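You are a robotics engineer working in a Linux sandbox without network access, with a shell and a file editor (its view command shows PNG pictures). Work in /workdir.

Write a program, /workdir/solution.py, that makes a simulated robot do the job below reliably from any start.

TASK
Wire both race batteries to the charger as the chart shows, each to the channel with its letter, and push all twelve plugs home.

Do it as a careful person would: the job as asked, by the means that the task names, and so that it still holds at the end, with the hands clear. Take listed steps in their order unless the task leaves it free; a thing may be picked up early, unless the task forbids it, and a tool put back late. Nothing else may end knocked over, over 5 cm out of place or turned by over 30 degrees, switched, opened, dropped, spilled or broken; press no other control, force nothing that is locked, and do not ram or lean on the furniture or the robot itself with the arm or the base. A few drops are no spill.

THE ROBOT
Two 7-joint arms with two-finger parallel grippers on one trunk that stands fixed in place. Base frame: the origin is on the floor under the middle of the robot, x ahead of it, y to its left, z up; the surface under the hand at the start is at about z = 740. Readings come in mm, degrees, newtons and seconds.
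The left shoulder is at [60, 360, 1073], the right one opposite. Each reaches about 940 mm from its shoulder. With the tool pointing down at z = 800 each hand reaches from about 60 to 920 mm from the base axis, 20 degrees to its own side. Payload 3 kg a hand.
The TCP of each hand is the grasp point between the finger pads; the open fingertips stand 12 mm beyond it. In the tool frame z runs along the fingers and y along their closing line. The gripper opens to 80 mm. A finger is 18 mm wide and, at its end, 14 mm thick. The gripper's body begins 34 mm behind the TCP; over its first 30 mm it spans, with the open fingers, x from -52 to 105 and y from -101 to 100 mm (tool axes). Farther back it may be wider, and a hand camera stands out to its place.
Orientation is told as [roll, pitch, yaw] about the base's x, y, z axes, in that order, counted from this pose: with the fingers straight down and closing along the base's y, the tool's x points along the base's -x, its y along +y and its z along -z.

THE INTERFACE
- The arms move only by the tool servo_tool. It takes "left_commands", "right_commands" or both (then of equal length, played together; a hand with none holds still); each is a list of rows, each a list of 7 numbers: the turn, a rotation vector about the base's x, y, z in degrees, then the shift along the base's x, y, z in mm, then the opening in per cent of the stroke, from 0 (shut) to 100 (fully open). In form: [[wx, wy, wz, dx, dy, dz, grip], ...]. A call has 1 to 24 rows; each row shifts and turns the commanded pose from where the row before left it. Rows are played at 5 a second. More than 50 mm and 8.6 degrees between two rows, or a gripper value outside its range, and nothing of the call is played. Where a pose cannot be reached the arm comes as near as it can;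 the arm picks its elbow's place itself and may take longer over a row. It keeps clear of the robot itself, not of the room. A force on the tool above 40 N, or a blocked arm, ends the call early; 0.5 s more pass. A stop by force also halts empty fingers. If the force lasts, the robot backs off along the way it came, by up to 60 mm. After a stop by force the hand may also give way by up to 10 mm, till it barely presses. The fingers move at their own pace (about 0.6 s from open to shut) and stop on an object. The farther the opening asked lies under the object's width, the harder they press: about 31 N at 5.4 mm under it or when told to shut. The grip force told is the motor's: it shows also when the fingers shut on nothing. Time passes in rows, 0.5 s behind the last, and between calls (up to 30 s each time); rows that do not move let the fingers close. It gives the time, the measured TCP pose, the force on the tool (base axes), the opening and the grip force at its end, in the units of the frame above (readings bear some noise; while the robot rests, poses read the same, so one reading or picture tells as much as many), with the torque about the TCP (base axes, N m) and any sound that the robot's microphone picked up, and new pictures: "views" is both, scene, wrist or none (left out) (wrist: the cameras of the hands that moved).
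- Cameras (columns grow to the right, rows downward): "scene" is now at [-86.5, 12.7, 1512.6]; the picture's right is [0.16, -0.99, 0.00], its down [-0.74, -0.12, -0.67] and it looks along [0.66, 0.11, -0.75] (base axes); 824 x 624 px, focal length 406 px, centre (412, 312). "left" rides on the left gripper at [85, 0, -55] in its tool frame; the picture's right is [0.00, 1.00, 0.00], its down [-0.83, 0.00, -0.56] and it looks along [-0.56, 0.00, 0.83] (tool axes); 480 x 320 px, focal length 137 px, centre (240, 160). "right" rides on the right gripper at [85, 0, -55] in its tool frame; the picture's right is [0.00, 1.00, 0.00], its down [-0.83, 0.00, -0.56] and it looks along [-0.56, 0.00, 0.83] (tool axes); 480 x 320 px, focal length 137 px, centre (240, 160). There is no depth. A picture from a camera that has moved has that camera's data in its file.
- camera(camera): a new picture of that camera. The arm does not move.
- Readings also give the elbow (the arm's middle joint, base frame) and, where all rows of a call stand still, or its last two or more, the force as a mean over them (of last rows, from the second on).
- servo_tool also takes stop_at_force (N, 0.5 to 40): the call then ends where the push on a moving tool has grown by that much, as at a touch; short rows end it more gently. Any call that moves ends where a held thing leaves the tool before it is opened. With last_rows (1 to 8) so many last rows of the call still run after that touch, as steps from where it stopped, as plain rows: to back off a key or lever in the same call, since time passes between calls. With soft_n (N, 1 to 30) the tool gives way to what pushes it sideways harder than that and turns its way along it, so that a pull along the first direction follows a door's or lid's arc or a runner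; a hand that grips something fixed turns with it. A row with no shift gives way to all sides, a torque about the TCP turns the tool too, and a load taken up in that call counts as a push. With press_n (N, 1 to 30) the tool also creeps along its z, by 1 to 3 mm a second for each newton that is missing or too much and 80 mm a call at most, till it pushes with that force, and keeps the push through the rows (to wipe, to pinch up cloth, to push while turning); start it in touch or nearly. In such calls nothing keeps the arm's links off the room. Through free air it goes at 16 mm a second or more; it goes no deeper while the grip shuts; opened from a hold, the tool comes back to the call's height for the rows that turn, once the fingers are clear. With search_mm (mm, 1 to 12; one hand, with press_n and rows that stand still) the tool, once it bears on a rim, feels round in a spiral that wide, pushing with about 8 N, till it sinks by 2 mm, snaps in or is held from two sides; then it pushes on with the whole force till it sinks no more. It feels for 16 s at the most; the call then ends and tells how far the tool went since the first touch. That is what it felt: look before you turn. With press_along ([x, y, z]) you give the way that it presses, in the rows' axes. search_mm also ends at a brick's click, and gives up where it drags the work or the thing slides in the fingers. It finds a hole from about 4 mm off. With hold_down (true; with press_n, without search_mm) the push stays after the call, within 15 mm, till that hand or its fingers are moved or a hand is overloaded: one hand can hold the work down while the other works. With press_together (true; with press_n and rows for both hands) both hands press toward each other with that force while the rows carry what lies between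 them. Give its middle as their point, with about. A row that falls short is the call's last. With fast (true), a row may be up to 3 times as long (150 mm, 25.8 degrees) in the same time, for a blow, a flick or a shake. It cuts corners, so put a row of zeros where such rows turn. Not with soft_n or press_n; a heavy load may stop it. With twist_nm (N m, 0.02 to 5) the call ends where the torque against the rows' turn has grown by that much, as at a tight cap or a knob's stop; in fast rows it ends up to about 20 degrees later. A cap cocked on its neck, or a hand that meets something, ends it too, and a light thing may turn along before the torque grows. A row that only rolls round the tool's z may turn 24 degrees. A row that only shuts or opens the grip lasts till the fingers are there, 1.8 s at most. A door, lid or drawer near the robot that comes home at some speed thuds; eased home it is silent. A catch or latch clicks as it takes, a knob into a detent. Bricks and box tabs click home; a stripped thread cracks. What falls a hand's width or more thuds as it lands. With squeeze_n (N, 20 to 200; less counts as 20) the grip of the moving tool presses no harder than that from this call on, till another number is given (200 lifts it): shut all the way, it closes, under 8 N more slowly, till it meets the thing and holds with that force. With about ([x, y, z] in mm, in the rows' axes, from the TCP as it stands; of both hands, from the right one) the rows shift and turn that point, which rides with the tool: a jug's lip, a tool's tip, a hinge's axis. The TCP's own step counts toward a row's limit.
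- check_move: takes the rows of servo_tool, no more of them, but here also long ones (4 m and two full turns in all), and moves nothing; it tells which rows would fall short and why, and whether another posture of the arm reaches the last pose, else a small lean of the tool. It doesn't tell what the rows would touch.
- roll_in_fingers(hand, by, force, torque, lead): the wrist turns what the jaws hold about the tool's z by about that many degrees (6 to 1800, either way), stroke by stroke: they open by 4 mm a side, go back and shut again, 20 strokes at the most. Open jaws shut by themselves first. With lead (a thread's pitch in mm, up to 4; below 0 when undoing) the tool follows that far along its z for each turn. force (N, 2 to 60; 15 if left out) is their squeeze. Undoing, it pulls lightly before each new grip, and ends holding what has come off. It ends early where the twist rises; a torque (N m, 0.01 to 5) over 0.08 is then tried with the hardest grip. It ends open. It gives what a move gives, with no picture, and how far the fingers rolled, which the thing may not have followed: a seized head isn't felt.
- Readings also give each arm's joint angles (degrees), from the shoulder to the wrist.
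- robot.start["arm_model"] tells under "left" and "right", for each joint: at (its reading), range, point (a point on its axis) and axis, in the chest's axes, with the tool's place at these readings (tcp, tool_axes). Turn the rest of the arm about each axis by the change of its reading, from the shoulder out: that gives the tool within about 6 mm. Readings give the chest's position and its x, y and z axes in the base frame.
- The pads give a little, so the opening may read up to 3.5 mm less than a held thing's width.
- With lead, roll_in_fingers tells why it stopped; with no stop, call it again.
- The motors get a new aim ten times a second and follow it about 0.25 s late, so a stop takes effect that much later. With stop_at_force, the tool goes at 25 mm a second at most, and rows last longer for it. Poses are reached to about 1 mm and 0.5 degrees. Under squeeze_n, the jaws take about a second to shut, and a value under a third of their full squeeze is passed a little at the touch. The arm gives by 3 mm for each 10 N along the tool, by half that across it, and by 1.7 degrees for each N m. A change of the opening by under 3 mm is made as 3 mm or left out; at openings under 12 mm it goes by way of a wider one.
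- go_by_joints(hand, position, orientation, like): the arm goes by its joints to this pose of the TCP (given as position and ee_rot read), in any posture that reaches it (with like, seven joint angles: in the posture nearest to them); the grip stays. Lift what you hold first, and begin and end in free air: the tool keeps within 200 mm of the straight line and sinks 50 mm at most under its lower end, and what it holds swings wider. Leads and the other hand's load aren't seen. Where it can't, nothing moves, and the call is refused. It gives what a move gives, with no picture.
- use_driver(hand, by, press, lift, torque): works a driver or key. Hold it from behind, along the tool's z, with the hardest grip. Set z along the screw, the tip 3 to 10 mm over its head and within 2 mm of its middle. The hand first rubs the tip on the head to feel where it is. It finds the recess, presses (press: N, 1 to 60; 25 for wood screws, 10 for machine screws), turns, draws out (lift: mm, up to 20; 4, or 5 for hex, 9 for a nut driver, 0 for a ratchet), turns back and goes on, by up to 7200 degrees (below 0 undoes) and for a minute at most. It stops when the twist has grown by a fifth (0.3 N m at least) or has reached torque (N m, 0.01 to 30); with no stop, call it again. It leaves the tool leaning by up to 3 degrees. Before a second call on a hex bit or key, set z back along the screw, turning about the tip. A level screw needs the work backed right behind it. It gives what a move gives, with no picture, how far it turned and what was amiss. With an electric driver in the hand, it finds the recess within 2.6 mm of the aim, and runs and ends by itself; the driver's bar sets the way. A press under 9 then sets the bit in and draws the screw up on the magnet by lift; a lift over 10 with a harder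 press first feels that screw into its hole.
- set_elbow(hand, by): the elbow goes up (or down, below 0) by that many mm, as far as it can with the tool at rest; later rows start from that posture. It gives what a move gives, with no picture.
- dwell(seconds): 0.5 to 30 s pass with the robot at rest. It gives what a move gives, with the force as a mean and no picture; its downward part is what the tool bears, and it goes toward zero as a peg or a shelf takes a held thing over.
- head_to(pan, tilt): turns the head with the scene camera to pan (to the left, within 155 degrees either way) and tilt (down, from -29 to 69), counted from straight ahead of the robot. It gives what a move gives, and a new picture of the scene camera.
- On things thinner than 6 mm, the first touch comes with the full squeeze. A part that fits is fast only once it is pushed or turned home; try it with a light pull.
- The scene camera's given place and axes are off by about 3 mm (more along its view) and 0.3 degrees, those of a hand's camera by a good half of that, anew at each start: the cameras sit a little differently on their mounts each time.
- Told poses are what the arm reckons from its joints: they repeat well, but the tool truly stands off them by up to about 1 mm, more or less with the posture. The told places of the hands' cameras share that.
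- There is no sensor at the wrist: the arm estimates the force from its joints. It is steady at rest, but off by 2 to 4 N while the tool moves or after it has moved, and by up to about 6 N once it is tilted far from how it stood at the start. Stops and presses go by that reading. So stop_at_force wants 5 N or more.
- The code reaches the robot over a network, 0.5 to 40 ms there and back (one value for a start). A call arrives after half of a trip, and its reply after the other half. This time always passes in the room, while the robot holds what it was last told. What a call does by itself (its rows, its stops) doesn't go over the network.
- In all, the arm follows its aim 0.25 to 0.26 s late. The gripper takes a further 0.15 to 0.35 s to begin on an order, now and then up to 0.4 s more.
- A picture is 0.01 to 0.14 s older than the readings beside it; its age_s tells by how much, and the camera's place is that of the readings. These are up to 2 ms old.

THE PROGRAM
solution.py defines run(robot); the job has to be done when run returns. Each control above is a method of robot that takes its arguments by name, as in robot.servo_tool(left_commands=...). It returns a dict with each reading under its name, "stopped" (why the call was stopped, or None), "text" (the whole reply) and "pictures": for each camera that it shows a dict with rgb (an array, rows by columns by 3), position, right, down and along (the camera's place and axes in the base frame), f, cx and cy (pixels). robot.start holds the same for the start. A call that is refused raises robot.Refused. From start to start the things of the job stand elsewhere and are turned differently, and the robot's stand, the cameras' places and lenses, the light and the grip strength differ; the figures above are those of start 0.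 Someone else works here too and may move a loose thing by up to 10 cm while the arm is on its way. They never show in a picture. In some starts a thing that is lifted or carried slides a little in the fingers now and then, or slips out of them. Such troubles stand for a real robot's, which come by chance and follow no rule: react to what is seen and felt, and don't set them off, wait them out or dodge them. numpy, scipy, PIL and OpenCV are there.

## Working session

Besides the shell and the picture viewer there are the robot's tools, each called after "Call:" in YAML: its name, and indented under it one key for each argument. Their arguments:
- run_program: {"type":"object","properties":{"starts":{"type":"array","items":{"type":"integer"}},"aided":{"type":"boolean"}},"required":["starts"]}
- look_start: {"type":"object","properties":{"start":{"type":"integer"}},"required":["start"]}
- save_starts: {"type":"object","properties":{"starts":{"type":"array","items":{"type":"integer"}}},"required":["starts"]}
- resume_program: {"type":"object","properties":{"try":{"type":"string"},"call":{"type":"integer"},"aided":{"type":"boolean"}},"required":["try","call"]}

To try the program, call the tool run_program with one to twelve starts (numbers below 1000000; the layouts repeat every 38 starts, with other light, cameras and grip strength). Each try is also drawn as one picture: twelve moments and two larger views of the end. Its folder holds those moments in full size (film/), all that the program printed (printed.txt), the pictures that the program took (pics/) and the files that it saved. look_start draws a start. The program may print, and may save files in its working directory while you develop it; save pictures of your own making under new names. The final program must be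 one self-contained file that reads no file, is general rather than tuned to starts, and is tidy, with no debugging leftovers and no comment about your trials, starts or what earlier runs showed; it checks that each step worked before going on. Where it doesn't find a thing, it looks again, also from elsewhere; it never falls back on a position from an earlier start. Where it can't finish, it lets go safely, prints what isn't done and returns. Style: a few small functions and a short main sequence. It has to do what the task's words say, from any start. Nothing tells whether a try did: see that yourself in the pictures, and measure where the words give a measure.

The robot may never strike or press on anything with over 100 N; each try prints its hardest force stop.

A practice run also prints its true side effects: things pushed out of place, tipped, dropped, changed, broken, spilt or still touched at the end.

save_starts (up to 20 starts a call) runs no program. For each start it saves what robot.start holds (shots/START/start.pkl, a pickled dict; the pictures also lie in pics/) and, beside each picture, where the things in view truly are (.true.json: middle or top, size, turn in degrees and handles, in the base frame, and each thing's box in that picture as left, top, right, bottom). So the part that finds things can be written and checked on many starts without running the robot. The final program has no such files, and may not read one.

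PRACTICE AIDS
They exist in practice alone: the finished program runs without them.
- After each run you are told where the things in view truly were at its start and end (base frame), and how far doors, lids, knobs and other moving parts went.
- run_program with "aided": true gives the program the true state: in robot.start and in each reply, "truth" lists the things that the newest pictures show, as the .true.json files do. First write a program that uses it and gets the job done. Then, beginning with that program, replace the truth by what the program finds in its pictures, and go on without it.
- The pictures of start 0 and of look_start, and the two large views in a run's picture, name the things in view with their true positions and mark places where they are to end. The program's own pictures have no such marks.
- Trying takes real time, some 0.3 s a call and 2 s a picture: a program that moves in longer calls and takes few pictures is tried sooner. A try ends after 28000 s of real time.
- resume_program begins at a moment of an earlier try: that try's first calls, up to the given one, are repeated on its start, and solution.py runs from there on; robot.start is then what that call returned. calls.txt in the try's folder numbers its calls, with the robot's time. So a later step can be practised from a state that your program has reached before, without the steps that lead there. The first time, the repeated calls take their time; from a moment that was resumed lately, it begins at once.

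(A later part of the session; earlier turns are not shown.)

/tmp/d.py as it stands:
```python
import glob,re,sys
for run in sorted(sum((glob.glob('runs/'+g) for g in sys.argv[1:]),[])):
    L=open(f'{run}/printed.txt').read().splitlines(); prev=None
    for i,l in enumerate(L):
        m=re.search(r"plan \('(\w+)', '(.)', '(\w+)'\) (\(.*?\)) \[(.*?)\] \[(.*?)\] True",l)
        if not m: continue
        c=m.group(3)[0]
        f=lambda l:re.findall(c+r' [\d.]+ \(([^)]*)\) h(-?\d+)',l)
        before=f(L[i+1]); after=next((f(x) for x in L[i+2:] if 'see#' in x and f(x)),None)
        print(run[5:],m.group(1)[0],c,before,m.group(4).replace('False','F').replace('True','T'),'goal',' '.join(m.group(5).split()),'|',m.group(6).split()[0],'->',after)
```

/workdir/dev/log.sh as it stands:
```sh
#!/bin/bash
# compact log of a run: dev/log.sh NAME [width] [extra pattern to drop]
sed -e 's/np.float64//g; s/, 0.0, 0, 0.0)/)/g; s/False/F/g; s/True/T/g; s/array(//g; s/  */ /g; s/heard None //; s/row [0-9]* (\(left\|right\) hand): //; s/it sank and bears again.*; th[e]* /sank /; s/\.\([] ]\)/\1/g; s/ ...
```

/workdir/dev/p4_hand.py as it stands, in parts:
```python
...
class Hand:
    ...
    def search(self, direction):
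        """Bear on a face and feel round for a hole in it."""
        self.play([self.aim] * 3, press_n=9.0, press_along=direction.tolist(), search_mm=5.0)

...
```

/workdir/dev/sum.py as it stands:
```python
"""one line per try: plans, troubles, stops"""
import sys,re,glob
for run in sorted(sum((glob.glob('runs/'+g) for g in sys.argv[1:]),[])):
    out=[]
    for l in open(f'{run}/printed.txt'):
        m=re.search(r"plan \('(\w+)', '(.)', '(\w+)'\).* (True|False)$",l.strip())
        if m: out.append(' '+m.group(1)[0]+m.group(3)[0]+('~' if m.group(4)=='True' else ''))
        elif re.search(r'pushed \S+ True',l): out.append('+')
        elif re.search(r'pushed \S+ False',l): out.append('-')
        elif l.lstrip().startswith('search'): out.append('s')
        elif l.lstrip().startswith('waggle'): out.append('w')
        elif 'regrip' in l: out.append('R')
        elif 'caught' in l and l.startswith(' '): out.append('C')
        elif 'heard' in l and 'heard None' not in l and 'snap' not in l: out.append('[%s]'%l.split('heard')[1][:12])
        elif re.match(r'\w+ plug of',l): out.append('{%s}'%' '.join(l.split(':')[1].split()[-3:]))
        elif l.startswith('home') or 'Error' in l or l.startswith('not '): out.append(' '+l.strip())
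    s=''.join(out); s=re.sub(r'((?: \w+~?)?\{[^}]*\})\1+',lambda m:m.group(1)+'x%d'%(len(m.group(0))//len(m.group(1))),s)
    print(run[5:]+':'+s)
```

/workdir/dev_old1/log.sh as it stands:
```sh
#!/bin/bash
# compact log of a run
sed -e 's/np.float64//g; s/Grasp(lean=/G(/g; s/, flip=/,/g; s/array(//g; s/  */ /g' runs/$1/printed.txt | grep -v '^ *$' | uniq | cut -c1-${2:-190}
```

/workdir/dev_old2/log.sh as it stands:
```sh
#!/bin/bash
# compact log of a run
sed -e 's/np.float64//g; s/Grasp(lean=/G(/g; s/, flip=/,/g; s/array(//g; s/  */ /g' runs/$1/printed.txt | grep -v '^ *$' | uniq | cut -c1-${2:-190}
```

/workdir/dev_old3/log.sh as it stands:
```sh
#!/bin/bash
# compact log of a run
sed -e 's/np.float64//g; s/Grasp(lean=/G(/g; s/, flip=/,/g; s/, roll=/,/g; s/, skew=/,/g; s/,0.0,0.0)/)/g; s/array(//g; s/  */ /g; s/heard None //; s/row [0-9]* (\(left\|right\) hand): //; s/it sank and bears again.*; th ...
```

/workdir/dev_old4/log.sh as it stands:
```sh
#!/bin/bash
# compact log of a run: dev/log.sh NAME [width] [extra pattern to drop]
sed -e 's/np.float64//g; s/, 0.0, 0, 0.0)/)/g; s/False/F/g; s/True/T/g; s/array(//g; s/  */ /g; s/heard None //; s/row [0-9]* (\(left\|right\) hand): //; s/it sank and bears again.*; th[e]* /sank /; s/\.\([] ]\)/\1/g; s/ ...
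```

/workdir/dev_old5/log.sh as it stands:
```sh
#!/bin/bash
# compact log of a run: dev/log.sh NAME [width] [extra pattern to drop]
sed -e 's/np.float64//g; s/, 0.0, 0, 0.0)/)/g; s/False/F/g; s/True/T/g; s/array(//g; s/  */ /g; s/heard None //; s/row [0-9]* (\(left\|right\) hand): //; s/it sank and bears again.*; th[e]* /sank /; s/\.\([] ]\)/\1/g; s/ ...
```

```bash
cd /workdir; python3 dev/sum.py '034_*'; cat dev/t2.py | head -40; cat dev/e11.py; ls runs/034_start15 runs/034_start15/film | head -40
```

```text
034_start11: cwsw+ Aw~ Aw~ Aw~ Aw~ Aw~ Awsw+ cb+ Abs+ cr{on its way} cr+ Ar+ cr+ Br~{on its way}x8 cw{on its way} cws+ Bw~ Bws+ cb+ Bb~ Bb+ home: 11
034_start12: cws+ Aw~ Aw~ Aw~ Aw~ Aw~ Aw~ Aw~ Aw~ cb+ Ab~ Ab+ cr+{cannot be gripped}x8 cr+ Br~{on its way}x8 cws+ Bwsw-{not click home} Bwsw+ cb+ Bb+ home: 9
034_start13: cwsw+ Aw~ Aw~ Awsw+ cb+ Ab~ Ab+ cr+ Ars+ cr+ Br~{on its way}x2 Br~ Br~ Br~ Brsw-swR+ cws-{not click home}{cannot be gripped}x7 cb+ Bb+ home: 10
034_start14: cws+ Aw~ Aw~ Aw~ Aw~ Aw~ Aw~ Awsw+ cb+ Abs+ cr+ Ar+ cr+ Br~{on its way}x8 cws+ Bwsw+ cb+ Bb~ Bb+ home: 11
034_start15: cws+ Aw~ Awsw+ cbs+ Ab+ cr+ Ars+ cr+ Br~{on its way}x8 cwsw+ Bws+ cb+ Bb~ Bb+ home: 11
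034_start16: cwsw+ Aw~ Aw~ Aw~ Aw~ Aw~ Aw~ Aw~ Aw~ cbs+ Ab~ Absw-sw-sw-{not click home} Ab~{on its way} Ab~ Ab~ Ab---{not click home} Ab{(gap 13.3 mm)} Ab{it was seen} cr+ Ar+ cr+ Br~{on its way} Br~ Br+ cws+ Bw~ Bwsw+ cb+ Bb~ Bb+ home: 10
exec(open('/workdir/dev/off.py').read())
for f in ('p4_hand','p5_plan'): exec(open(f'/workdir/dev/{f}.py').read())
b=Bench({'A':Frame(np.array([614.,66,774.3]),0),'B':Frame(np.array([614.,-98,774.3]),0),'charger':Frame(np.array([733.,0,781.3]),0)},set())
h=Hand.__new__(Hand); h.sign=1
def lying(x,y,yaw,c='red'):
    return Frame(Frame(b.board.outward([x,y,5.5]),yaw).outward([9.5,0,0]),yaw)
def show(key,x,y,yaw,clutter=[]):
    t=time.time(); p=next(plans(h,b,key,lying(x,y,yaw),[plug_box(lying(*c),'red') for c in clutter],90,True),None)
    print(key,x,y,yaw,'->',p and (tuple(p.grasp.__dict__.values()),b.board.inward(p.goal[:3]).round(),p.goal[3:].round(),p.detour),'%.2f'%(time.time()-t))
if __name__=='__main__':
  L=[(-112,215,-90),(-70,215,-90),(74,215,-90),(116,215,-90)]; R=[(x,-y,90) for x,y,_ in L]
  b.home|={('charger','A','white')}
  for c in [(7,198,11),(2,187,31),(13,201,10),(-6,203,74),(45,200,25),(20,185,5)]: show(('A','A','white'),*c,L)
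  b.home|={('A','A','white'),('charger','A','black')}
  for c in [(74,204,14),(109,205,8),(10,205,10),(38,143,-4)]: show(('A','A','black'),*c,L[:2])
  b.home|={('A','A','black'),('charger','A','red')}
  for c in [(-34,186,18),(-41,199,27),(-20,223,24)]: show(('A','A','red'),*c)
  b.home|={('A','A','red'),('charger','B','red')}; h.sign=-1
  for c in [(23,-193,-9),(17,-192,-10),(-7,-197,-13)]: show(('B','B','red'),*c,R)
  b.home|={('B','B','red'),('charger','B','white')}
  for c in [(60,-207,-12),(70,-191,-8),(10,-205,-10),(140,-170,0)]: show(('B','B','white'),*c,R[:2])
  b.home|={('B','B','white'),('charger','B','black')}
  for c in [(-35,-202,-26),(-31,-184,-10)]: show(('B','B','black'),*c)
def run(robot):
    robot=Spy(robot); h,b=restore(robot,'031_start2/see035.pkl','right'); h.grip=0
    key=('charger','B','white'); s=b.socket(*key); seat=Grasp(0).pose(s); axis=s.axes[:,0]; side=s.axes[:,1]
    off=lambda:(h.at-seat[:3]).round(1)
    print('now',off(),h.force)
    rest=None
    for dy,dz in [(-1.5,0.),(-1.5,1.),(-1.5,-1.),(-2.7,0),(-0.5,1.),(-2.7,1),(-2.7,-1)]:
        h.move(shifted(h.aim,-(5+off()[0]+8)*axis),pace=3.)
        h.settle(shifted(seat,-12*axis+dy*side+dz*UP)); rest=h.force
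        h.feel(9*axis,9.,pace=1.2); a=off(); f=h.force-rest
        base=h.aim; wig=[shifted(base,0.7*(np.cos(t)*side+np.sin(t)*UP)) for t in np.arange(12)*np.pi/3]
        h.play(wig+[base],press_n=10.,press_along=[float(v) for v in axis])
        print((dy,dz),'touch',a,f,'wiggled',off(),h.force-rest,h.clicked)
        if h.clicked: break
runs/034_start15:
calls.txt
film
film.png
pics
printed.txt
see001.jpg
see001.pkl
see002.jpg
see002.pkl
see003.jpg
see003.pkl
see004.jpg
see004.pkl
see005.jpg
see005.pkl
see006.jpg
see006.pkl
see007.jpg
see007.pkl
see008.jpg
see008.pkl
see009.jpg
see009.pkl
see010.jpg
see010.pkl
see011.jpg
see011.pkl
see012.jpg
see012.pkl
see013.jpg
see013.pkl
see014.jpg
see014.pkl
see015.jpg
see015.pkl
see016.jpg
see016.pkl
see017.jpg
see017.pkl
```

View /workdir/start0/pics/000_scene.png

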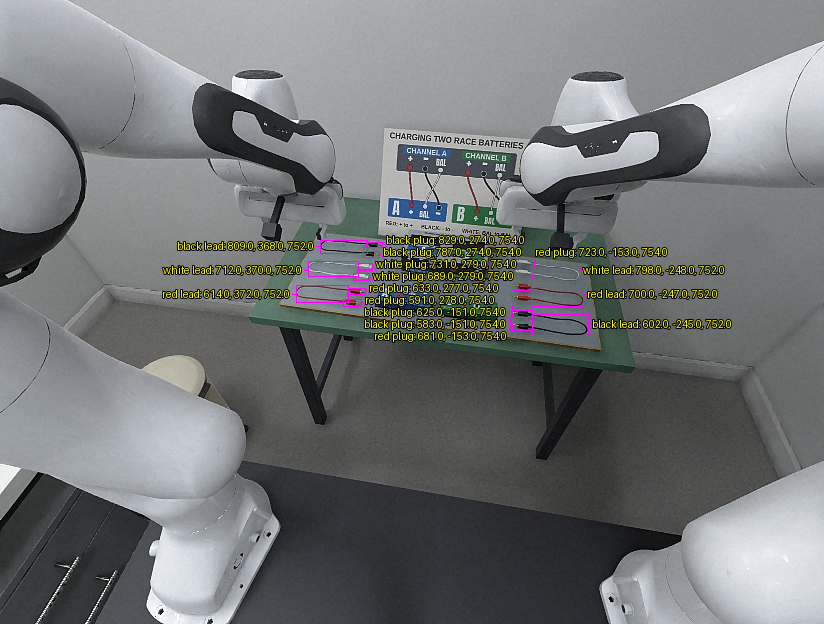

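```bash
cd /workdir; dev/log.sh 034_start15 200 | head -70; python3 /tmp/d.py '034_*' | head -70
```

```text
 see#1 54.9 r 0.95 (-70 216 6) h-89 e(1 0 -0) | r 0.81 (-112 216 6) h-90 e(1 0 -0) | b 0.70 (125 214 5) h-88 e(0 -1 -0) | b 0.70 (83 214 5) h-88 e(0 -1 -0) | w 1.04 (-15 218 6) h-88 e(0 -0 -0) | w 0.9
plan ('charger', 'A', 'white') (0, F) [18 28 40] [1 0 0] F
 see#2 59.9 w 0.90 (-15 218 6) h-88 e(0 -0 -0)
 gripped 64.4 10.9 [0.7 0 -0.8]
 held: [0 0 0] tilt 90 yaw -89.0
 entered 80.0 depth 1.3 [-6.7 -0.7 -0.3]
 search 96.9 depth 6.1 [-1.9 -0.5 -0.5] [-4.4 -8.6 -0.8]
 pushed 104.8 T [1.4 -0.7 -0.5] 10.9
follow 118.3 8 [1.4 -1.3 0 ] -0.1
 see#5 122.8 r 0.82 (-112 216 6) h-89 e(0 0 -0) | r 0.92 (-70 216 6) h-89 e(0 0 -0) | b 0.77 (125 215 5) h-88 e(-1 -1 -0) | b 0.81 (83 215 5) h-88 e(-0 -1 -0) | w 0.89 (7 151 5) h39 e(-0 -3 -4)
plan ('A', 'A', 'white') (15, F, -8, -15, 0.0) [15 228 19] [16 -15 -8] T
 see#6 130.3 w 0.71 (6 152 10) h33 p17 e(-1 -1 0)
 see#7 151.2 r 0.92 (-71 216 5) h-89 e(-0 -0 -0) | r 0.81 (-112 215 5) h-89 e(0 -0 -0) | b 0.72 (125 215 5) h-88 e(0 -1 -0) | b 0.71 (83 215 5) h-88 e(-0 -0 -0) | w 1.03 (20 225 6) h42 e(-0 -2 -2)
plan ('A', 'A', 'white') (30, F, 0.0, -20, 3) [-86 73 46] [91 57 0] F
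 see#8 158.5 w 0.74 (20 225 5) h42 p3 e(-0 -1 -2)
 gripped 165.9 11.2 [0.3 -0 0.2]
 held: [0 -0 1] tilt 1 yaw 4.0
 entered 178.6 depth 0.5 [0.4 -0.2 7.5]
 search 186.1 depth 2.5 [-1.2 -0.5 5.5] [-0.5 -1.8 2.7]
 waggle 189.2 depth 2.8 [-1.1 -0.4 5.2] [-3.5 -0.3 9 ]
 pushed 191.3 T [-1.1 -0.4 0.9] 10.9
follow 203.6 7 [0 0.3 0 ] 0.1
 see#11 211.4 r 0.93 (-71 216 5) h-89 e(-0 0 -0) | r 0.83 (-112 216 6) h-89 e(0 0 -0) | b 0.76 (125 215 5) h-89 e(-1 0 -0) | b 0.73 (83 215 5) h-88 e(0 0 -0)
plan ('charger', 'A', 'black') (0, F) [18 60 40] [1 0 0] F
 see#12 216.0 b 0.87 (83 214 4) h-88 e(1 -1 -2)
 gripped 220.3 11.2 [0.2 -0 0 ]
 held: [-0 0 1] tilt 90 yaw -89.0
 entered 232.4 depth 3.3 [-10.7 -0.6 -0.2]
 search 235.0 depth 10.5 [-3.5 0.2 0.1] [-2.4 -2.3 -1.3]
 pushed 242.7 T [1.7 0.2 0.1] 10.9
follow 255.8 6 [0.3 -0 0 ] -0.0
 see#15 260.3 r 0.82 (-113 216 5) h-89 e(0 0 -0) | r 0.91 (-71 216 5) h-89 e(0 0 -0) | b 0.66 (33 180 5) h13 e(0 -1 -1)
plan ('A', 'A', 'black') (25, F, 0.0, -20, 0.0) [-95 32 42] [181 62 0] F
 see#16 266.8 b 0.73 (34 180 3) h13 p1 e(1 -1 -3)
 gripped 274.8 10.9 [0.2 0 0 ]
 held: [0 -0 1] tilt 2 yaw 91.0
 entered 293.2 depth 7.8 [1.1 0.9 6.2]
 pushed 296.7 T [1 1 0.5] 10.9
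follow 312.0 5 [0.5 0.7 0 ] 0.1
 see#19 320.0 r 0.85 (-112 215 5) h-88 e(1 0 -0) | r 0.95 (-70 215 5) h-89 e(1 0 -0)
plan ('charger', 'A', 'red') (0, F) [18 92 40] [2 0 0] F
 see#20 324.5 r 0.94 (-113 215 5) h-88 p-1 e(0 0 -0)
 gripped 329.1 10.9 [0.1 -0 -0.8]
 held: [-0 0 1] tilt 90 yaw -89.0
 entered 341.0 depth 5.8 [-8.2 -0.3 -0.3]
 pushed 348.2 T [1 -0 -0.2] 10.9
follow 361.9 4 [-0 -0.1 0 ] 0.0
 see#23 366.4 r 0.91 (-24 184 5) h16 e(0 -1 -1)
plan ('A', 'A', 'red') (20, F) [-86 105 42] [92 67 0] F
 see#24 373.3 r 0.98 (-24 185 7) h16 p-1 e(-1 -0 0)
 gripped 377.9 11.2 [-0.2 0 -0.4]
 held: [0 1 -1] tilt 4 yaw 3.0
 entered 390.5 depth -1.1 [0.1 0.6 15.1]
 search 394.5 depth 6.5 [-0.7 -1.6 7.5] [2.6 -0.4 1.6]
 pushed 399.5 T [-0.2 -1.2 1.2] 11.2
follow 412.1 5 [0.1 -0.4 0 ] -0.1
follow 419.9 5 [1.5 -1 0 ] 0.0
 see#28 428.3 r 1.06 (27 -216 6) h92 e(1 -1 1) | r 1.07 (-15 -216 6) h92 e(1 -2 1) | b 0.67 (-71 -215 5) h92 e(2 -1 1) | b 0.52 (-113 -216 5) h93 e(1 -2 1) | w 0.95 (83 -217 6) h91 e(73 -242 -26) | w 
plan ('charger', 'B', 'red') (0, F) [18 -28 40] [2 0 0] F
 see#29 433.2 r 0.86 (-15 -216 5) h92 p-2 e(1 -2 0)
 gripped 437.7 11.2 [-0.6 0 0.4]
 held: [2 0 -1] tilt 90 yaw -88.0
 entered 454.2 depth 6.1 [-7.9 -0.2 -0.2]
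 pushed 462.1 T [-3.6 -0.3 -0.1] 10.9
follow 476.0 3 [0.1 -0.1 0 ] -0.1
 see#32 480.4 r 0.71 (18 -146 5) h-32 e(0 1 -2) | b 0.65 (-71 -215 5) h93 e(1 -1 1) | b 0.52 (-113 -215 5) h92 e(2 -1 1) | w 1.02 (83 -217 6) h91 e(72 -242 -26) | w 0.83 (126 -217 5) h90 e(115 -241 -2
plan ('B', 'B', 'red') (15, F, 8, 15, 0.0) [15 -228 19] [-14 -15 8] T
 ! right 487.9 the force on the tool passed its limit at 40 N (the r [716 -153.3 819.7] [-0.3 -2.5 2.6]
red plug of B: the right hand was stopped on its way
follow 494.7 3 [0.2 -0.1 0 ] -0.0
034_start11 A w [('5 153 9', '34')] (15, F, -8, -15, 0.0) goal 5. 228. 19. | 16. -> [('9 225 6', '45')]
034_start11 A w [('9 225 6', '44')] (0, F, 0, 0, 0.0) goal 18. 227. 13. | 16. -> [('16 223 5', '43')]
034_start11 A w [('16 223 6', '42')] (0, F, 0, 0, 0.0) goal 28. 227. 13. | 16. -> [('28 223 6', '41')]
034_start11 A w [('28 223 5', '41')] (0, F, 0, 0, 0.0) goal 8. 227. 13. | 16. -> [('8 223 6', '43')]
034_start11 A w [('8 223 6', '43')] (0, F, 0, 0, 0.0) goal 18. 227. 13. | 16. -> [('19 222 5', '41')]
034_start11 B r [] (15, F, 8, 15, 0.0) goal 5. -228. 19. | -13. -> [('17 -144 6', '-31')]
034_start11 B r [('16 -145 8', '-25')] (15, F, 8, 15, 0.0) goal 5. -228. 19. | -13. -> [('17 -144 6', '-32')]
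034_start11 B r [] (15, F, 8, 15, 0.0) goal 5. -228. 19. | -13. -> [('17 -144 6', '-32')]
034_start11 B r [] (15, F, 8, 15, 0.0) goal 5. -228. 19. | -13. -> [('17 -144 6', '-32')]
034_start11 B r [] (15, F, 8, 15, 0.0) goal 5. -228. 19. | -13. -> [('17 -144 5', '-32')]
034_start11 B r [('17 -145 7', '-26')] (15, F, 8, 15, 0.0) goal 15. -228. 19. | -13. -> [('17 -144 5', '-32')]
034_start11 B r [] (15, F, 8, 15, 0.0) goal 15. -228. 19. | -13. -> [('17 -144 6', '-32')]
034_start11 B r [] (15, F, 8, 15, 0.0) goal 5. -228. 19. | -13. -> [('17 -144 6', '-32')]
034_start11 B w [('36 -189 7', '-10')] (0, F, 8, 0, 0.0) goal 18. -228. 17. | -13. -> [('18 -224 6', '-27')]
034_start11 B b [('13 -181 6', '-20')] (15, F, 8, 0, 0.0) goal 5. -228. 19. | -13. -> [('12 -227 5', '-39')]
034_start12 A w [('6 154 7', '33')] (15, F, -8, -15, 0.0) goal 5. 228. 19. | 14. -> [('8 224 6', '43')]
034_start12 A w [('9 224 6', '42')] (0, F, 0, 0, 0.0) goal 18. 227. 13. | 14. -> [('17 222 6', '41')]
034_start12 A w [('17 222 5', '41')] (0, F, 0, 0, 0.0) goal 28. 227. 13. | 14. -> [('27 223 6', '39')]
034_start12 A w [('27 223 6', '39')] (0, F, 0, 0, 0.0) goal 8. 227. 13. | 14. -> [('9 223 6', '43')]
034_start12 A w [('9 223 7', '43')] (0, F, 0, 0, 0.0) goal 18. 227. 13. | 14. -> [('17 224 6', '41')]
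034_start12 A w [('17 224 6', '40')] (0, F, 0, 0, 0.0) goal 28. 227. 13. | 14. -> [('27 224 6', '40')]
034_start12 A w [('28 224 5', '40')] (0, F, 0, 0, 0.0) goal 8. 227. 13. | 14. -> [('5 223 6', '44')]
034_start12 A w [('5 223 6', '43')] (0, F, 0, 0, 0.0) goal -12. 227. 13. | 14. -> [('-15 227 6', '47')]
034_start12 A b [('74 197 4', '12')] (0, F, -8, 0, 0.0) goal 18. 228. 17. | 14. -> [('21 226 5', '32')]
034_start12 B r [] (15, F, 8, 15, 0.0) goal 5. -228. 19. | -16. -> [('16 -145 6', '-32')]
034_start12 B r [] (15, F, 8, 15, 0.0) goal 5. -228. 19. | -16. -> [('16 -144 5', '-32')]
034_start12 B r [('16 -146 7', '-25')] (15, F, 8, 15, 0.0) goal 5. -228. 19. | -16. -> [('16 -144 5', '-32')]
034_start12 B r [('16 -146 7', '-25')] (15, F, 8, 15, 0.0) goal 5. -228. 19. | -16. -> [('16 -144 5', '-31')]
034_start12 B r [('16 -146 7', '-24')] (15, F, 8, 15, 0.0) goal 5. -228. 19. | -16. -> [('16 -144 5', '-32')]
034_start12 B r [] (15, F, 8, 15, 0.0) goal 5. -228. 19. | -16. -> [('16 -144 5', '-32')]
034_start12 B r [('15 -145 8', '-25')] (15, F, 8, 15, 0.0) goal 5. -228. 19. | -16. -> [('16 -144 5', '-31')]
034_start12 B r [] (15, F, 8, 15, 0.0) goal 5. -228. 19. | -16. -> [('16 -144 5', '-31')]
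034_start13 A w [('7 158 8', '34')] (15, F, -8, -15, 0.0) goal 5. 228. 19. | 14. -> [('8 223 6', '41')]
034_start13 A w [('8 222 5', '40')] (0, F, 0, 0, 0.0) goal 18. 227. 13. | 14. -> [('18 224 5', '40')]
034_start13 A b [('53 186 5', '16')] (0, F, -8, 0, 0.0) goal 18. 228. 17. | 14. -> [('21 225 6', '31')]
034_start13 B r [] (15, F, 8, 15, 0.0) goal 5. -228. 19. | -16. -> [('15 -143 6', '-35')]
034_start13 B r [] (15, F, 8, 15, 0.0) goal 5. -228. 19. | -16. -> [('15 -143 6', '-35')]
034_start13 B r [('15 -144 7', '-29')] (15, F, 8, 15, 0.0) goal 5. -228. 19. | -16. -> [('11 -224 6', '-43')]
034_start13 B r [('11 -224 6', '-43')] (0, F, 0, 0, 0.0) goal -12. -227. 13. | -16. -> [('-9 -226 6', '-49')]
034_start13 B r [('-9 -226 5', '-48')] (0, F, 0, 0, 0.0) goal -2. -227. 13. | -16. -> [('-1 -224 6', '-46')]
034_start14 A w [('6 154 9', '35')] (15, F, -8, -15, 0.0) goal 5. 228. 19. | 16. -> [('11 224 5', '43')]
034_start14 A w [('10 224 6', '42')] (0, F, 0, 0, 0.0) goal -12. 227. 13. | 16. -> [('-15 222 6', '47')]
034_start14 A w [('-15 222 6', '47')] (0, F, 0, 0, 0.0) goal 8. 227. 13. | 16. -> [('7 223 6', '42')]
034_start14 A w [('7 222 6', '42')] (0, F, 0, 0, 0.0) goal 18. 227. 13. | 16. -> [('17 224 6', '43')]
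034_start14 A w [('17 224 6', '42')] (0, F, 0, 0, 0.0) goal 28. 227. 13. | 16. -> [('29 223 6', '40')]
034_start14 A w [('29 223 6', '40')] (0, F, 0, 0, 0.0) goal 18. 237. 13. | 16. -> [('18 230 6', '45')]
034_start14 B r [] (15, F, 8, 15, 0.0) goal 5. -228. 19. | -14. -> [('16 -142 5', '-30')]
034_start14 B r [] (15, F, 8, 15, 0.0) goal 5. -228. 19. | -14. -> [('16 -142 6', '-30')]
034_start14 B r [] (15, F, 8, 15, 0.0) goal 5. -228. 19. | -14. -> [('16 -141 5', '-30')]
034_start14 B r [] (15, F, 8, 15, 0.0) goal 5. -228. 19. | -14. -> [('16 -141 6', '-31')]
034_start14 B r [('16 -142 7', '-24')] (15, F, 8, 15, 0.0) goal 5. -228. 19. | -14. -> [('16 -142 5', '-31')]
034_start14 B r [] (15, F, 8, 15, 0.0) goal 5. -228. 19. | -14. -> [('16 -142 6', '-31')]
034_start14 B r [] (15, F, 8, 15, 0.0) goal 5. -228. 19. | -14. -> [('16 -142 5', '-31')]
034_start14 B r [('16 -142 7', '-24')] (15, F, 8, 15, 0.0) goal 5. -228. 19. | -14. -> [('16 -142 5', '-30')]
034_start14 B b [('16 -194 5', '-27')] (0, F, 8, 0, 0.0) goal 8. -228. 17. | -14. -> [('13 -225 5', '-38')]
034_start15 A w [('6 152 10', '33')] (15, F, -8, -15, 0.0) goal 15. 228. 19. | 16. -> [('20 225 6', '42')]
034_start15 B r [] (15, F, 8, 15, 0.0) goal 15. -228. 19. | -14. -> [('18 -146 5', '-32')]
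034_start15 B r [] (15, F, 8, 15, 0.0) goal 15. -228. 19. | -14. -> [('18 -146 5', '-32')]
034_start15 B r [] (15, F, 8, 15, 0.0) goal 15. -228. 19. | -14. -> [('18 -146 5', '-32')]
034_start15 B r [] (15, F, 8, 15, 0.0) goal 15. -228. 19. | -14. -> [('18 -146 5', '-33')]
034_start15 B r [] (15, F, 8, 15, 0.0) goal 15. -228. 19. | -14. -> [('17 -146 5', '-33')]
034_start15 B r [] (15, F, 8, 15, 0.0) goal 15. -228. 19. | -14. -> [('17 -146 5', '-32')]
034_start15 B r [] (15, F, 8, 15, 0.0) goal 15. -228. 19. | -14. -> [('18 -146 6', '-32')]
034_start15 B r [] (15, F, 8, 15, 0.0) goal 15. -228. 19. | -14. -> [('18 -146 6', '-32')]
034_start15 B b [('10 -195 4', '-29')] (0, F, 8, 0, 0.0) goal 8. -228. 17. | -13. -> [('12 -225 5', '-38')]
034_start16 A w [('6 155 9', '34')] (15, F, -8, -15, 0.0) goal 5. 228. 19. | 16. -> [('7 222 6', '43')]
034_start16 A w [('7 223 6', '43')] (0, F, 0, 0, 0.0) goal 18. 227. 13. | 16. -> [('17 222 6', '42')]
034_start16 A w [('17 222 6', '41')] (0, F, 0, 0, 0.0) goal 28. 227. 13. | 16. -> [('27 222 6', '41')]
034_start16 A w [('27 222 6', '40')] (0, F, 0, 0, 0.0) goal 8. 227. 13. | 16. -> [('5 223 6', '45')]
034_start16 A w [('5 223 8', '45')] (0, F, 0, 0, 0.0) goal -12. 227. 13. | 16. -> [('-13 222 6', '47')]
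```

View /workdir/v/a.png

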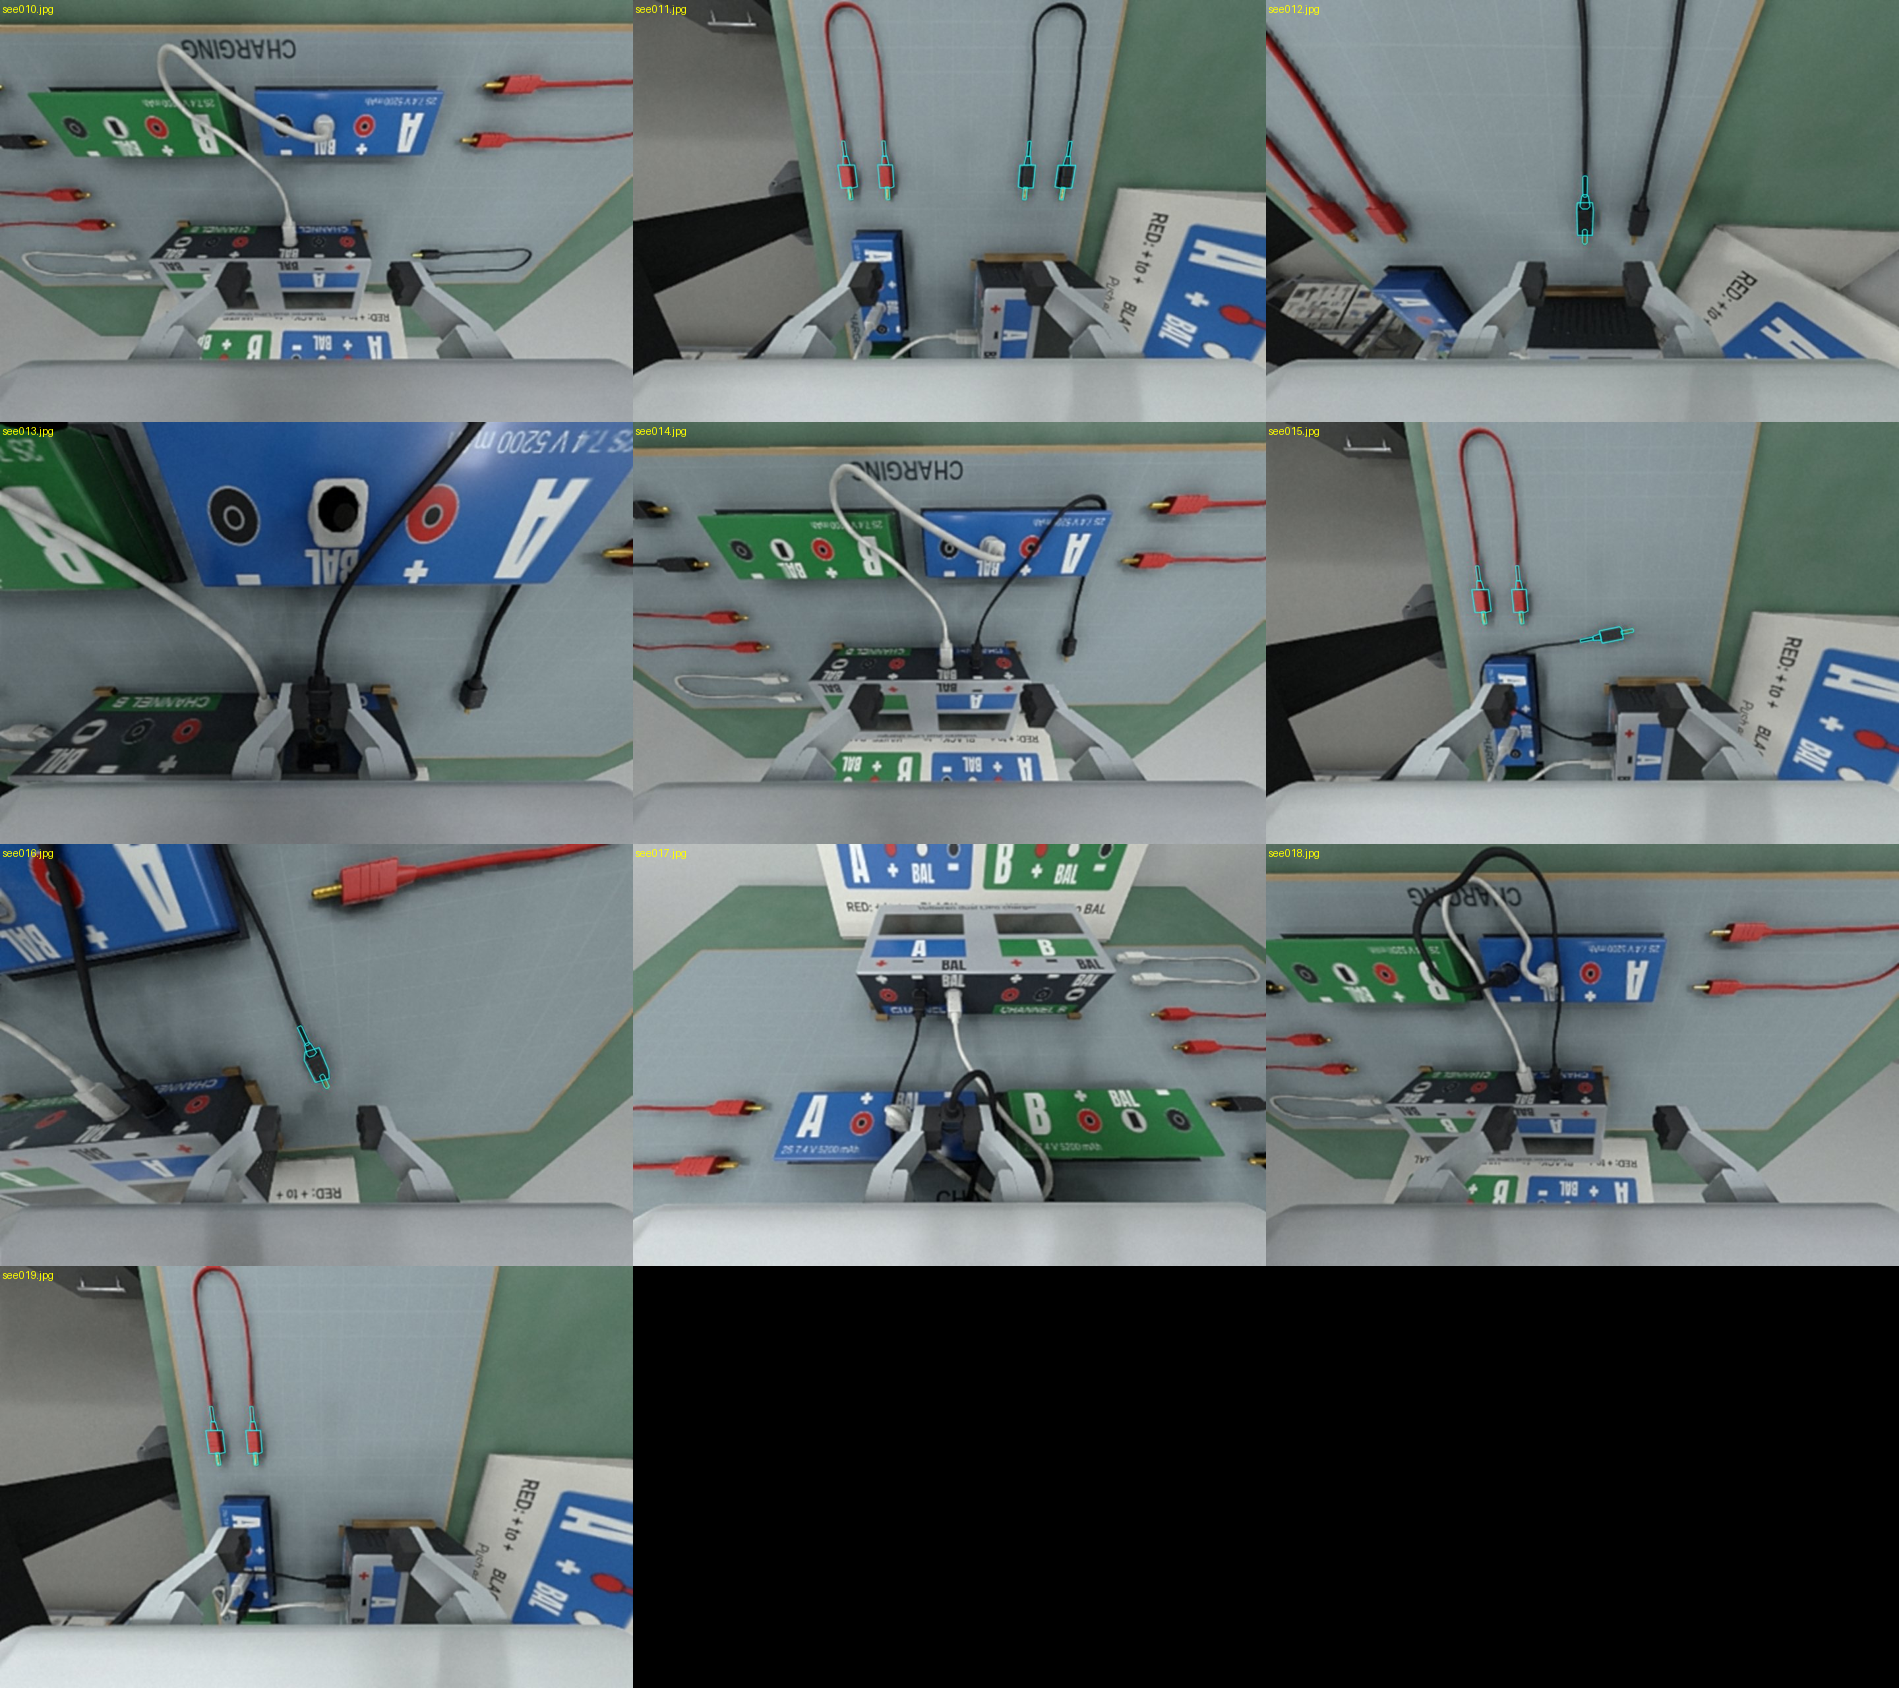

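```bash
cd /workdir; cat > dev/errs.py <<'E'
"""lateral offsets at the click, per plug kind"""
import sys,re,glob,collections
D=collections.defaultdict(list)
for run in sorted(sum((glob.glob('runs/'+g) for g in sys.argv[1:]),[])):
    for l in open(f'{run}/printed.txt'):
        m=re.search(r"plan \('(\w+)', '(.)', '(\w+)'\) \((\d+),.*\[ *(-?\d+)\. +(-?\d+)\. +(-?\d+)\.\] (True|False)$",l.strip())
        if m: key=m.group(1)[0]+m.group(2)+m.group(3)[0]; lean=m.group(4); yaw=m.group(5); ent=None; n=0
        m=re.search(r'entered \S+ depth (\S+)',l)
        if m:
            n+=1
            if ent is None: ent=m.group(1)
        m=re.search(r'pushed \S+ True \[(.*?)\]',l)
        if m:
            v=[float(x) for x in m.group(1).split()]; lat=v[1:] if key[0]=='c' else v[:2]; ax=v[0] if key[0]=='c' else v[2]
            D[key].append('%s(%.1f %.1f|%.0f)d%s%s'%('' if key[0]=='c' else lean+'/'+yaw,*lat,ax,ent,'' if n==1 else 'x%d'%n))
for k,v in D.items(): print(k,' '.join(v))
E
python3 dev/errs.py '034_*' '031_*'
```

```text
cAw (-0.8 0.2|0)d0.3 (-0.6 0.4|0)d1.4 (0.8 0.6|-1)d0.2 (-0.5 0.6|2)d1.0 (-0.9 0.1|0)d-0.1 (-1.3 0.1|1)d0.6 (-0.5 -0.2|-2)d-0.0 (0.5 -0.1|-0)d0.5 (-0.7 -0.5|1)d1.3 (1.3 0.3|1)d0.0
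AAw 30/91(-2.2 0.1|0)d0.5 30/90(-1.9 -1.2|1)d-1.2 30/90(0.9 0.7|1)d-0.5 30/92(-0.4 -1.0|2)d-0.8 30/89(-0.9 -0.8|-1)d1.7 30/91(2.2 0.6|0)d0.4 30/91(-1.1 -0.4|1)d0.5
cAr (-0.4 0.1|-1)d7.5 (-1.3 -0.9|3)d6.6 (-0.2 -0.8|-2)d7.6 (0.2 0.2|0)d8.5 (-0.5 -0.1|-1)d8.5 (-0.4 -0.1|0)d8.8 (0.1 0.0|-1)d7.7 (0.5 0.2|1)d9.3 (-0.0 -0.2|1)d5.8 (1.3 -1.3|-1)d7.5
cBr (-0.5 0.1|-0)d2.5 (1.2 -0.1|1)d9.0 (0.1 -0.5|-1)d7.5 (-0.7 0.4|0)d2.6 (0.6 -0.7|-1)d7.7 (-0.1 -0.5|-2)d7.5 (-0.9 -0.1|1)d10.2 (0.6 -0.5|6)d5.3 (-0.3 -0.1|-4)d6.1 (-0.3 -0.2|0)d8.7
BBr 25/-164(-0.5 -0.1|3)d6.8 30/-166(3.9 -0.5|3)d3.5 20/-181(-2.3 -0.4|1)d1.3x2 25/-164(0.1 0.2|-0)d7.4
cBw (0.4 0.1|0)d2.2 (-1.0 0.2|0)d0.4x2 (0.0 0.0|0)d0.4 (-0.7 0.0|3)d3.1 (-1.0 1.3|4)d-0.8 (-0.1 -0.4|1)d2.6 (-1.1 -0.0|-2)d-1.6 (-0.6 -0.0|0)d1.9
BBw 20/-89(-1.0 -0.9|4)d-2.5 30/-89(0.0 -1.8|1)d-2.5x2 25/-90(-0.8 -1.6|0)d1.9x2 15/-88(0.1 1.2|1)d3.8 20/-90(1.0 2.7|3)d-0.8 30/-89(1.7 -0.2|-0)d-5.2 30/-88(0.5 0.9|1)d0.6 15/-89(-0.1 0.6|-1)d0.7
cBb (0.2 0.3|0)d9.1 (-0.9 -0.9|0)d8.9 (0.1 0.0|0)d8.6 (0.1 -0.1|-1)d8.2 (0.0 -0.7|-0)d8.7 (-0.7 -0.3|1)d9.4 (0.7 -0.5|-2)d7.3 (-0.2 -0.9|-0)d8.4 (-0.2 -0.2|0)d8.7
BBb 15/-89(-0.2 -0.9|1)d7.8 20/-90(0.1 0.7|1)d0.7 20/-90(-0.0 0.2|5)d4.4 15/-88(0.2 0.5|-0)d9.6 25/-91(-0.0 -0.3|4)d6.1 20/-91(0.8 -1.2|0)d7.1 15/-88(-0.2 0.7|0)d8.6 15/-88(-0.3 0.1|-2)d6.2 15/-89(0.4 -0.1|0)d7.8
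cAb (-0.7 0.0|-0)d8.2 (0.5 -0.7|-1)d8.0 (0.1 0.1|-1)d8.6 (-0.3 -0.2|1)d9.4 (-0.3 0.0|0)d9.0 (-0.3 -0.3|-0)d8.0 (0.6 0.1|2)d10.3 (0.2 0.1|2)d3.3 (1.4 0.4|0)d2.4
AAb 20/180(-0.1 -0.3|-1)d9.4 20/180(-0.0 -0.1|-1)d8.4 30/165(0.4 0.4|6)d-0.1 25/182(1.2 -0.7|-0)d2.1 30/164(0.1 -0.0|4)d4.7 20/179(1.0 0.5|2)d6.6 30/181(-1.1 -0.4|2)d-2.9 25/181(1.0 1.0|0)d7.8
AAr 20/90(0.2 -1.2|2)d-0.2 20/90(-0.5 -0.4|0)d0.6 30/90(0.2 1.3|2)d5.8 20/92(0.7 0.4|2)d5.0 20/89(-0.6 -1.8|2)d-1.0 20/91(0.2 1.2|1)d6.4 20/92(-0.2 -1.2|1)d-1.1 20/91(0.1 0.8|2)d5.6
```

```bash
cd /workdir; cat > /tmp/w.py <<'E'
import sys,re,glob
for run in sorted(sum((glob.glob('runs/'+g) for g in sys.argv[2:]),[])):
    cur=None
    for l in open(f'{run}/printed.txt'):
        m=re.search(r"plan \('(\w+)', '(.)', '(\w+)'\)",l)
        if m: key=m.group(1)[0]+m.group(2)+m.group(3)[0]
        m=re.match(r' +(entered|search|waggle) \S+ depth (\S+)',l)
        if m:
            if m.group(1)=='entered': cur=[key]
            cur.append(m.group(1)[0]+m.group(2))
        m=re.match(r' +step \[(.*?)\] \[(.*?)\]',l)
        if m:
            i=0 if key[0]=='c' else 2; p=[float(x) for x in m.group(1).split()][i]; f=[float(x) for x in m.group(2).split()][i]
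            cur.append('%.1f/%.0f'%(p if i==0 else -p,abs(f)))
        m=re.search(r'pushed \S+ (True|False)',l)
        if m and re.search(sys.argv[1],key): print(run[4+1:].replace('_start','.'),' '.join(cur),m.group(1)[0])
E
python3 /tmp/w.py 'w$' '034_*' | cut -c1-200; python3 /tmp/w.py '^[AB].[rb]$' '034_*' | cut -c1-200
```

```text
034.11 cAw e-0.1 s3.9 w4.0 -4.2/12 -3.4/13 0.1/7 T
034.11 AAw e-0.8 s1.1 w1.8 -2.4/6 T
034.11 cBw e3.1 s7.7 -0.4/9 0.1/11 3.2/6 T
034.11 BBw e3.8 s4.2 -3.8/9 -2.9/15 -1.4/15 -0.7/18 T
034.12 cAw e0.6 s4.1 -3.5/9 -2.4/14 1.2/6 T
034.12 cBw e-0.8 s11.7 T
034.12 BBw e-1.3 s3.5 w3.5 -4.3/9 -3.7/19 -3.3/19 -2.7/21 -1.5/26 -0.7/26 0.8/25 1.5/26 3.1/19 4.5/26 F
034.12 BBw e-0.8 s2.0 w2.4 -3.6/10 -2.6/9 T
034.13 cAw e-0.0 s2.8 w3.3 -4.8/14 -1.8/8 T
034.13 AAw e1.7 s1.3 w3.7 -3.1/12 -1.3/14 1.0/13 T
034.13 cBw e2.8 s11.3 3.4/11 5.4/8 F
034.14 cAw e0.5 s4.1 -4.3/11 -3.9/12 -0.5/6 T
034.14 AAw e0.4 s3.1 w3.6 -0.7/8 T
034.14 cBw e2.6 s8.6 T
034.14 BBw e-5.2 s3.8 w5.2 -0.8/14 -0.1/14 T
034.15 cAw e1.3 s6.1 -2.2/4 1.3/5 T
034.15 AAw e0.5 s2.5 w2.8 -4.0/12 -0.9/7 T
034.15 cBw e-1.6 s2.0 w2.7 -5.2/11 -2.3/6 T
034.15 BBw e0.6 s4.0 -4.0/8 -2.9/15 -1.1/14 -0.8/18 T
034.16 cAw e0.0 s3.8 w4.3 -4.1/14 -1.3/9 0.7/13 T
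034.16 cBw e1.9 s4.9 -3.5/12 -2.8/11 0.2/7 T
034.16 BBw e0.7 s3.8 w4.0 -3.4/16 -3.1/14 -1.1/20 -0.8/21 -0.6/23 1.0/25 T
034.11 AAb e2.1 s7.9 -6.1/8 -5.4/14 -4.9/16 -4.3/18 -3.8/21 -2.9/23 0.7/18 T
034.11 AAr e5.0 -8.9/9 -8.8/12 -8.0/16 -7.8/15 -7.0/18 -6.7/18 -2.0/14 T
034.11 BBb e9.6 -4.3/9 -3.1/14 0.5/5 T
034.12 AAb e4.7 -9.2/8 -7.7/13 -4.9/7 T
034.12 BBb e6.1 -7.9/9 -7.5/10 -7.0/13 -3.6/8 T
034.13 AAb e6.6 -7.4/8 -6.1/11 -5.7/13 -2.2/8 T
034.13 AAr e-1.0 s7.1 -6.7/9 -5.2/14 -2.2/7 T
034.13 BBr e1.3 s1.6 w1.9 F
034.13 BBr e-1.7 s1.5 w2.0 -11.4/11 -11.0/16 -10.5/17 -10.4/19 -10.2/21 -10.2/21 -10.1/23 -10.0/30 -9.9/32 -10.4/3 -9.3/8 -8.0/12 -6.7/8 -3.8/13 T
034.13 BBb e7.1 -6.9/7 -6.3/12 -5.6/16 -5.3/15 -4.6/19 -4.3/21 -0.3/20 T
034.14 AAb e-2.9 s6.1 -7.7/7 -6.1/11 -5.7/14 -1.7/7 T
034.14 AAr e6.4 -7.6/6 -6.9/12 -6.3/13 -5.6/16 -1.2/10 T
034.14 BBb e8.6 -5.4/8 -4.5/13 -0.5/8 T
034.15 AAb e7.8 -6.1/6 -4.5/12 -4.0/13 -0.5/8 T
034.15 AAr e-1.1 s6.5 -7.5/9 -7.2/11 -6.5/14 -6.0/16 -5.2/19 -1.1/13 T
034.15 BBb e6.2 -5.1/2 -3.5/7 -2.0/8 2.1/10 T
034.16 AAb e-1.0 s0.4 w0.4 F
034.16 AAb e0.4 s1.3 w1.3 F
034.16 AAb e1.0 s1.4 w1.5 F
034.16 AAb e6.3 -7.6/9 -7.6/16 -7.6/20 -7.5/24 -7.5/27 -7.3/31 F
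034.16 AAb e6.3 -7.7/9 -7.7/10 -7.7/16 -7.6/18 -7.3/22 -7.1/25 -7.0/30 -6.8/32 F
034.16 AAb e4.7 -7.8/4 -7.8/11 -7.7/12 -7.7/18 -7.4/21 -7.3/23 -7.0/29 -6.9/31 -6.5/33 F
034.16 AAr e5.6 -8.3/7 -7.7/14 -7.0/16 -6.8/17 -5.9/21 -3.6/15 -1.4/19 T
034.16 BBr e7.4 -6.7/6 -6.1/13 -5.5/16 -5.3/17 -5.0/19 -4.6/17 -4.0/24 0.2/17 T
034.16 BBb e7.8 -6.1/8 -5.1/13 -4.1/15 -0.2/8 T
```

```bash
cd /workdir; grep -n "hold_down" -r dev dev_old* --include=*.py | cut -c1-220 | head; grep -l hold_down runs/*/calls.txt | head -20; sed -n 60,75p runs/034_start15/calls.txt | cut -c1-200; grep -h "hold" runs/034_*/printed.txt | head -12
```

```text
dev/e6.py:36:        Rr.play([[0]*7]*3,press_n=22,press_along=[0,0,-1],hold_down=True); Rr.say('hold')
dev_old1/e6.py:36:        Rr.play([[0]*7]*3,press_n=22,press_along=[0,0,-1],hold_down=True); Rr.say('hold')
dev_old2/e6.py:36:        Rr.play([[0]*7]*3,press_n=22,press_along=[0,0,-1],hold_down=True); Rr.say('hold')
dev_old3/e6.py:36:        Rr.play([[0]*7]*3,press_n=22,press_along=[0,0,-1],hold_down=True); Rr.say('hold')
dev_old4/e6.py:36:        Rr.play([[0]*7]*3,press_n=22,press_along=[0,0,-1],hold_down=True); Rr.say('hold')
dev_old5/e6.py:36:        Rr.play([[0]*7]*3,press_n=22,press_along=[0,0,-1],hold_down=True); Rr.say('hold')
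60 100.5 s servo_tool
61 101.2 s servo_tool
62 101.9 s servo_tool
63 102.7 s servo_tool
64 103.4 s servo_tool
65 104.1 s servo_tool
66 104.8 s servo_tool
67 105.5 s servo_tool
68 106.2 s servo_tool
69 107.3 s servo_tool
70 109.1 s servo_tool
71 112.2 s servo_tool
72 115.5 s servo_tool
73 117.6 s servo_tool
74 118.3 s servo_tool
75 118.3 s camera
   hold 100.0 [ 4.6  0.8 15.2]
   hold 356.1 [ 5.5  1.1 14.7]
   hold 492.4 [ 4.3 -1.5 15.6]
   hold 606.0 [ 3.5  0.6 18.8]
   hold 846.6 [ 6.3 -1.5 20.6]
   hold 983.4 [ 1.  -0.1 17.7]
   hold 95.6 [-3.6 -4.7 24. ]
   hold 385.9 [ 3.8  1.6 19.9]
   hold 523.5 [ 6.5  1.4 16.2]
   hold 689.7 [ 3.6 -1.5 17.4]
   hold 1114.3 [ 7.4 -0.2 17.9]
   hold 99.5 [ 3.7  1.9 18.5]
```

```bash
cd /workdir; dev/log.sh 034_start13 220 | grep -A12 "plan ('charger', 'B', 'white')" | head -20; dev/log.sh 034_start12 220 | grep -B3 -A3 "cannot be gripped" | head -12
```

```text
plan ('charger', 'B', 'white') (0, F) [18 -92 40] [-1 0 0] F
 see#53 766.8 w 0.81 (83 -218 6) h88 p2 e(61 -245 -25)
 gripped 771.3 10.9 [1.1 -0 0.6]
 held: [16 119 -1] tilt 90 yaw -88.0
 entered 783.9 depth 2.8 [-5.2 0.6 0.1]
 search 798.5 depth 11.3 [3.2 -3.2 0.6] [-2 -0.7 -0.5]
 pushed 806.7 F [5.7 -2.9 0.6] 10.9
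 held: [1 119 -1] tilt 91 yaw -87.0
 held: [19 119 -1] tilt 91 yaw -88.0
white plug of B: the plug did not click home
follow 830.7 3 [5 -2.3 0 ] 0.1
 see#58 836.9 b 1.00 (-71 -214 6) h90 e(0 0 1) | b 0.82 (-113 -215 6) h89 e(-0 -0 1) | w 0.93 (62 -201 6) h96 e(43 -228 -26) | w 0.86 (77 -211 6) h75 e(58 -238 -26)
white plug of B: the plug lies where it cannot be gripped
 pushed 526.4 T [0.3 -0.4 -0.1] 11.1
follow 540.7 5 [-0.2 0.2 0 ] -0.3
 see#36 545.2 r 0.97 (-28 185 5) h14 e(-1 -1 -0) | w 1.00 (-18 170 6) h39 e(-1 -2 -4)
red plug of A: the plug lies where it cannot be gripped
follow 553.8 5 [-0.2 0 0 ] -0.3
 see#38 558.3 r 0.96 (-28 186 5) h14 e(-1 -1 -0) | w 0.99 (-18 170 6) h39 e(-1 -2 -4)
red plug of A: the plug lies where it cannot be gripped
follow 566.5 5 [-0.2 0.1 0 ] -0.2
 see#40 571.0 r 0.96 (-28 185 6) h14 e(-2 -1 -0) | w 1.00 (-19 170 6) h39 e(-1 -2 -4)
red plug of A: the plug lies where it cannot be gripped
follow 579.4 5 [-0.1 -0.1 0 ] -0.3
 see#42 584.0 r 0.97 (-28 185 5) h14 e(-2 -2 -0) | w 1.00 (-18 170 6) h39 e(-1 -2 -4)
```

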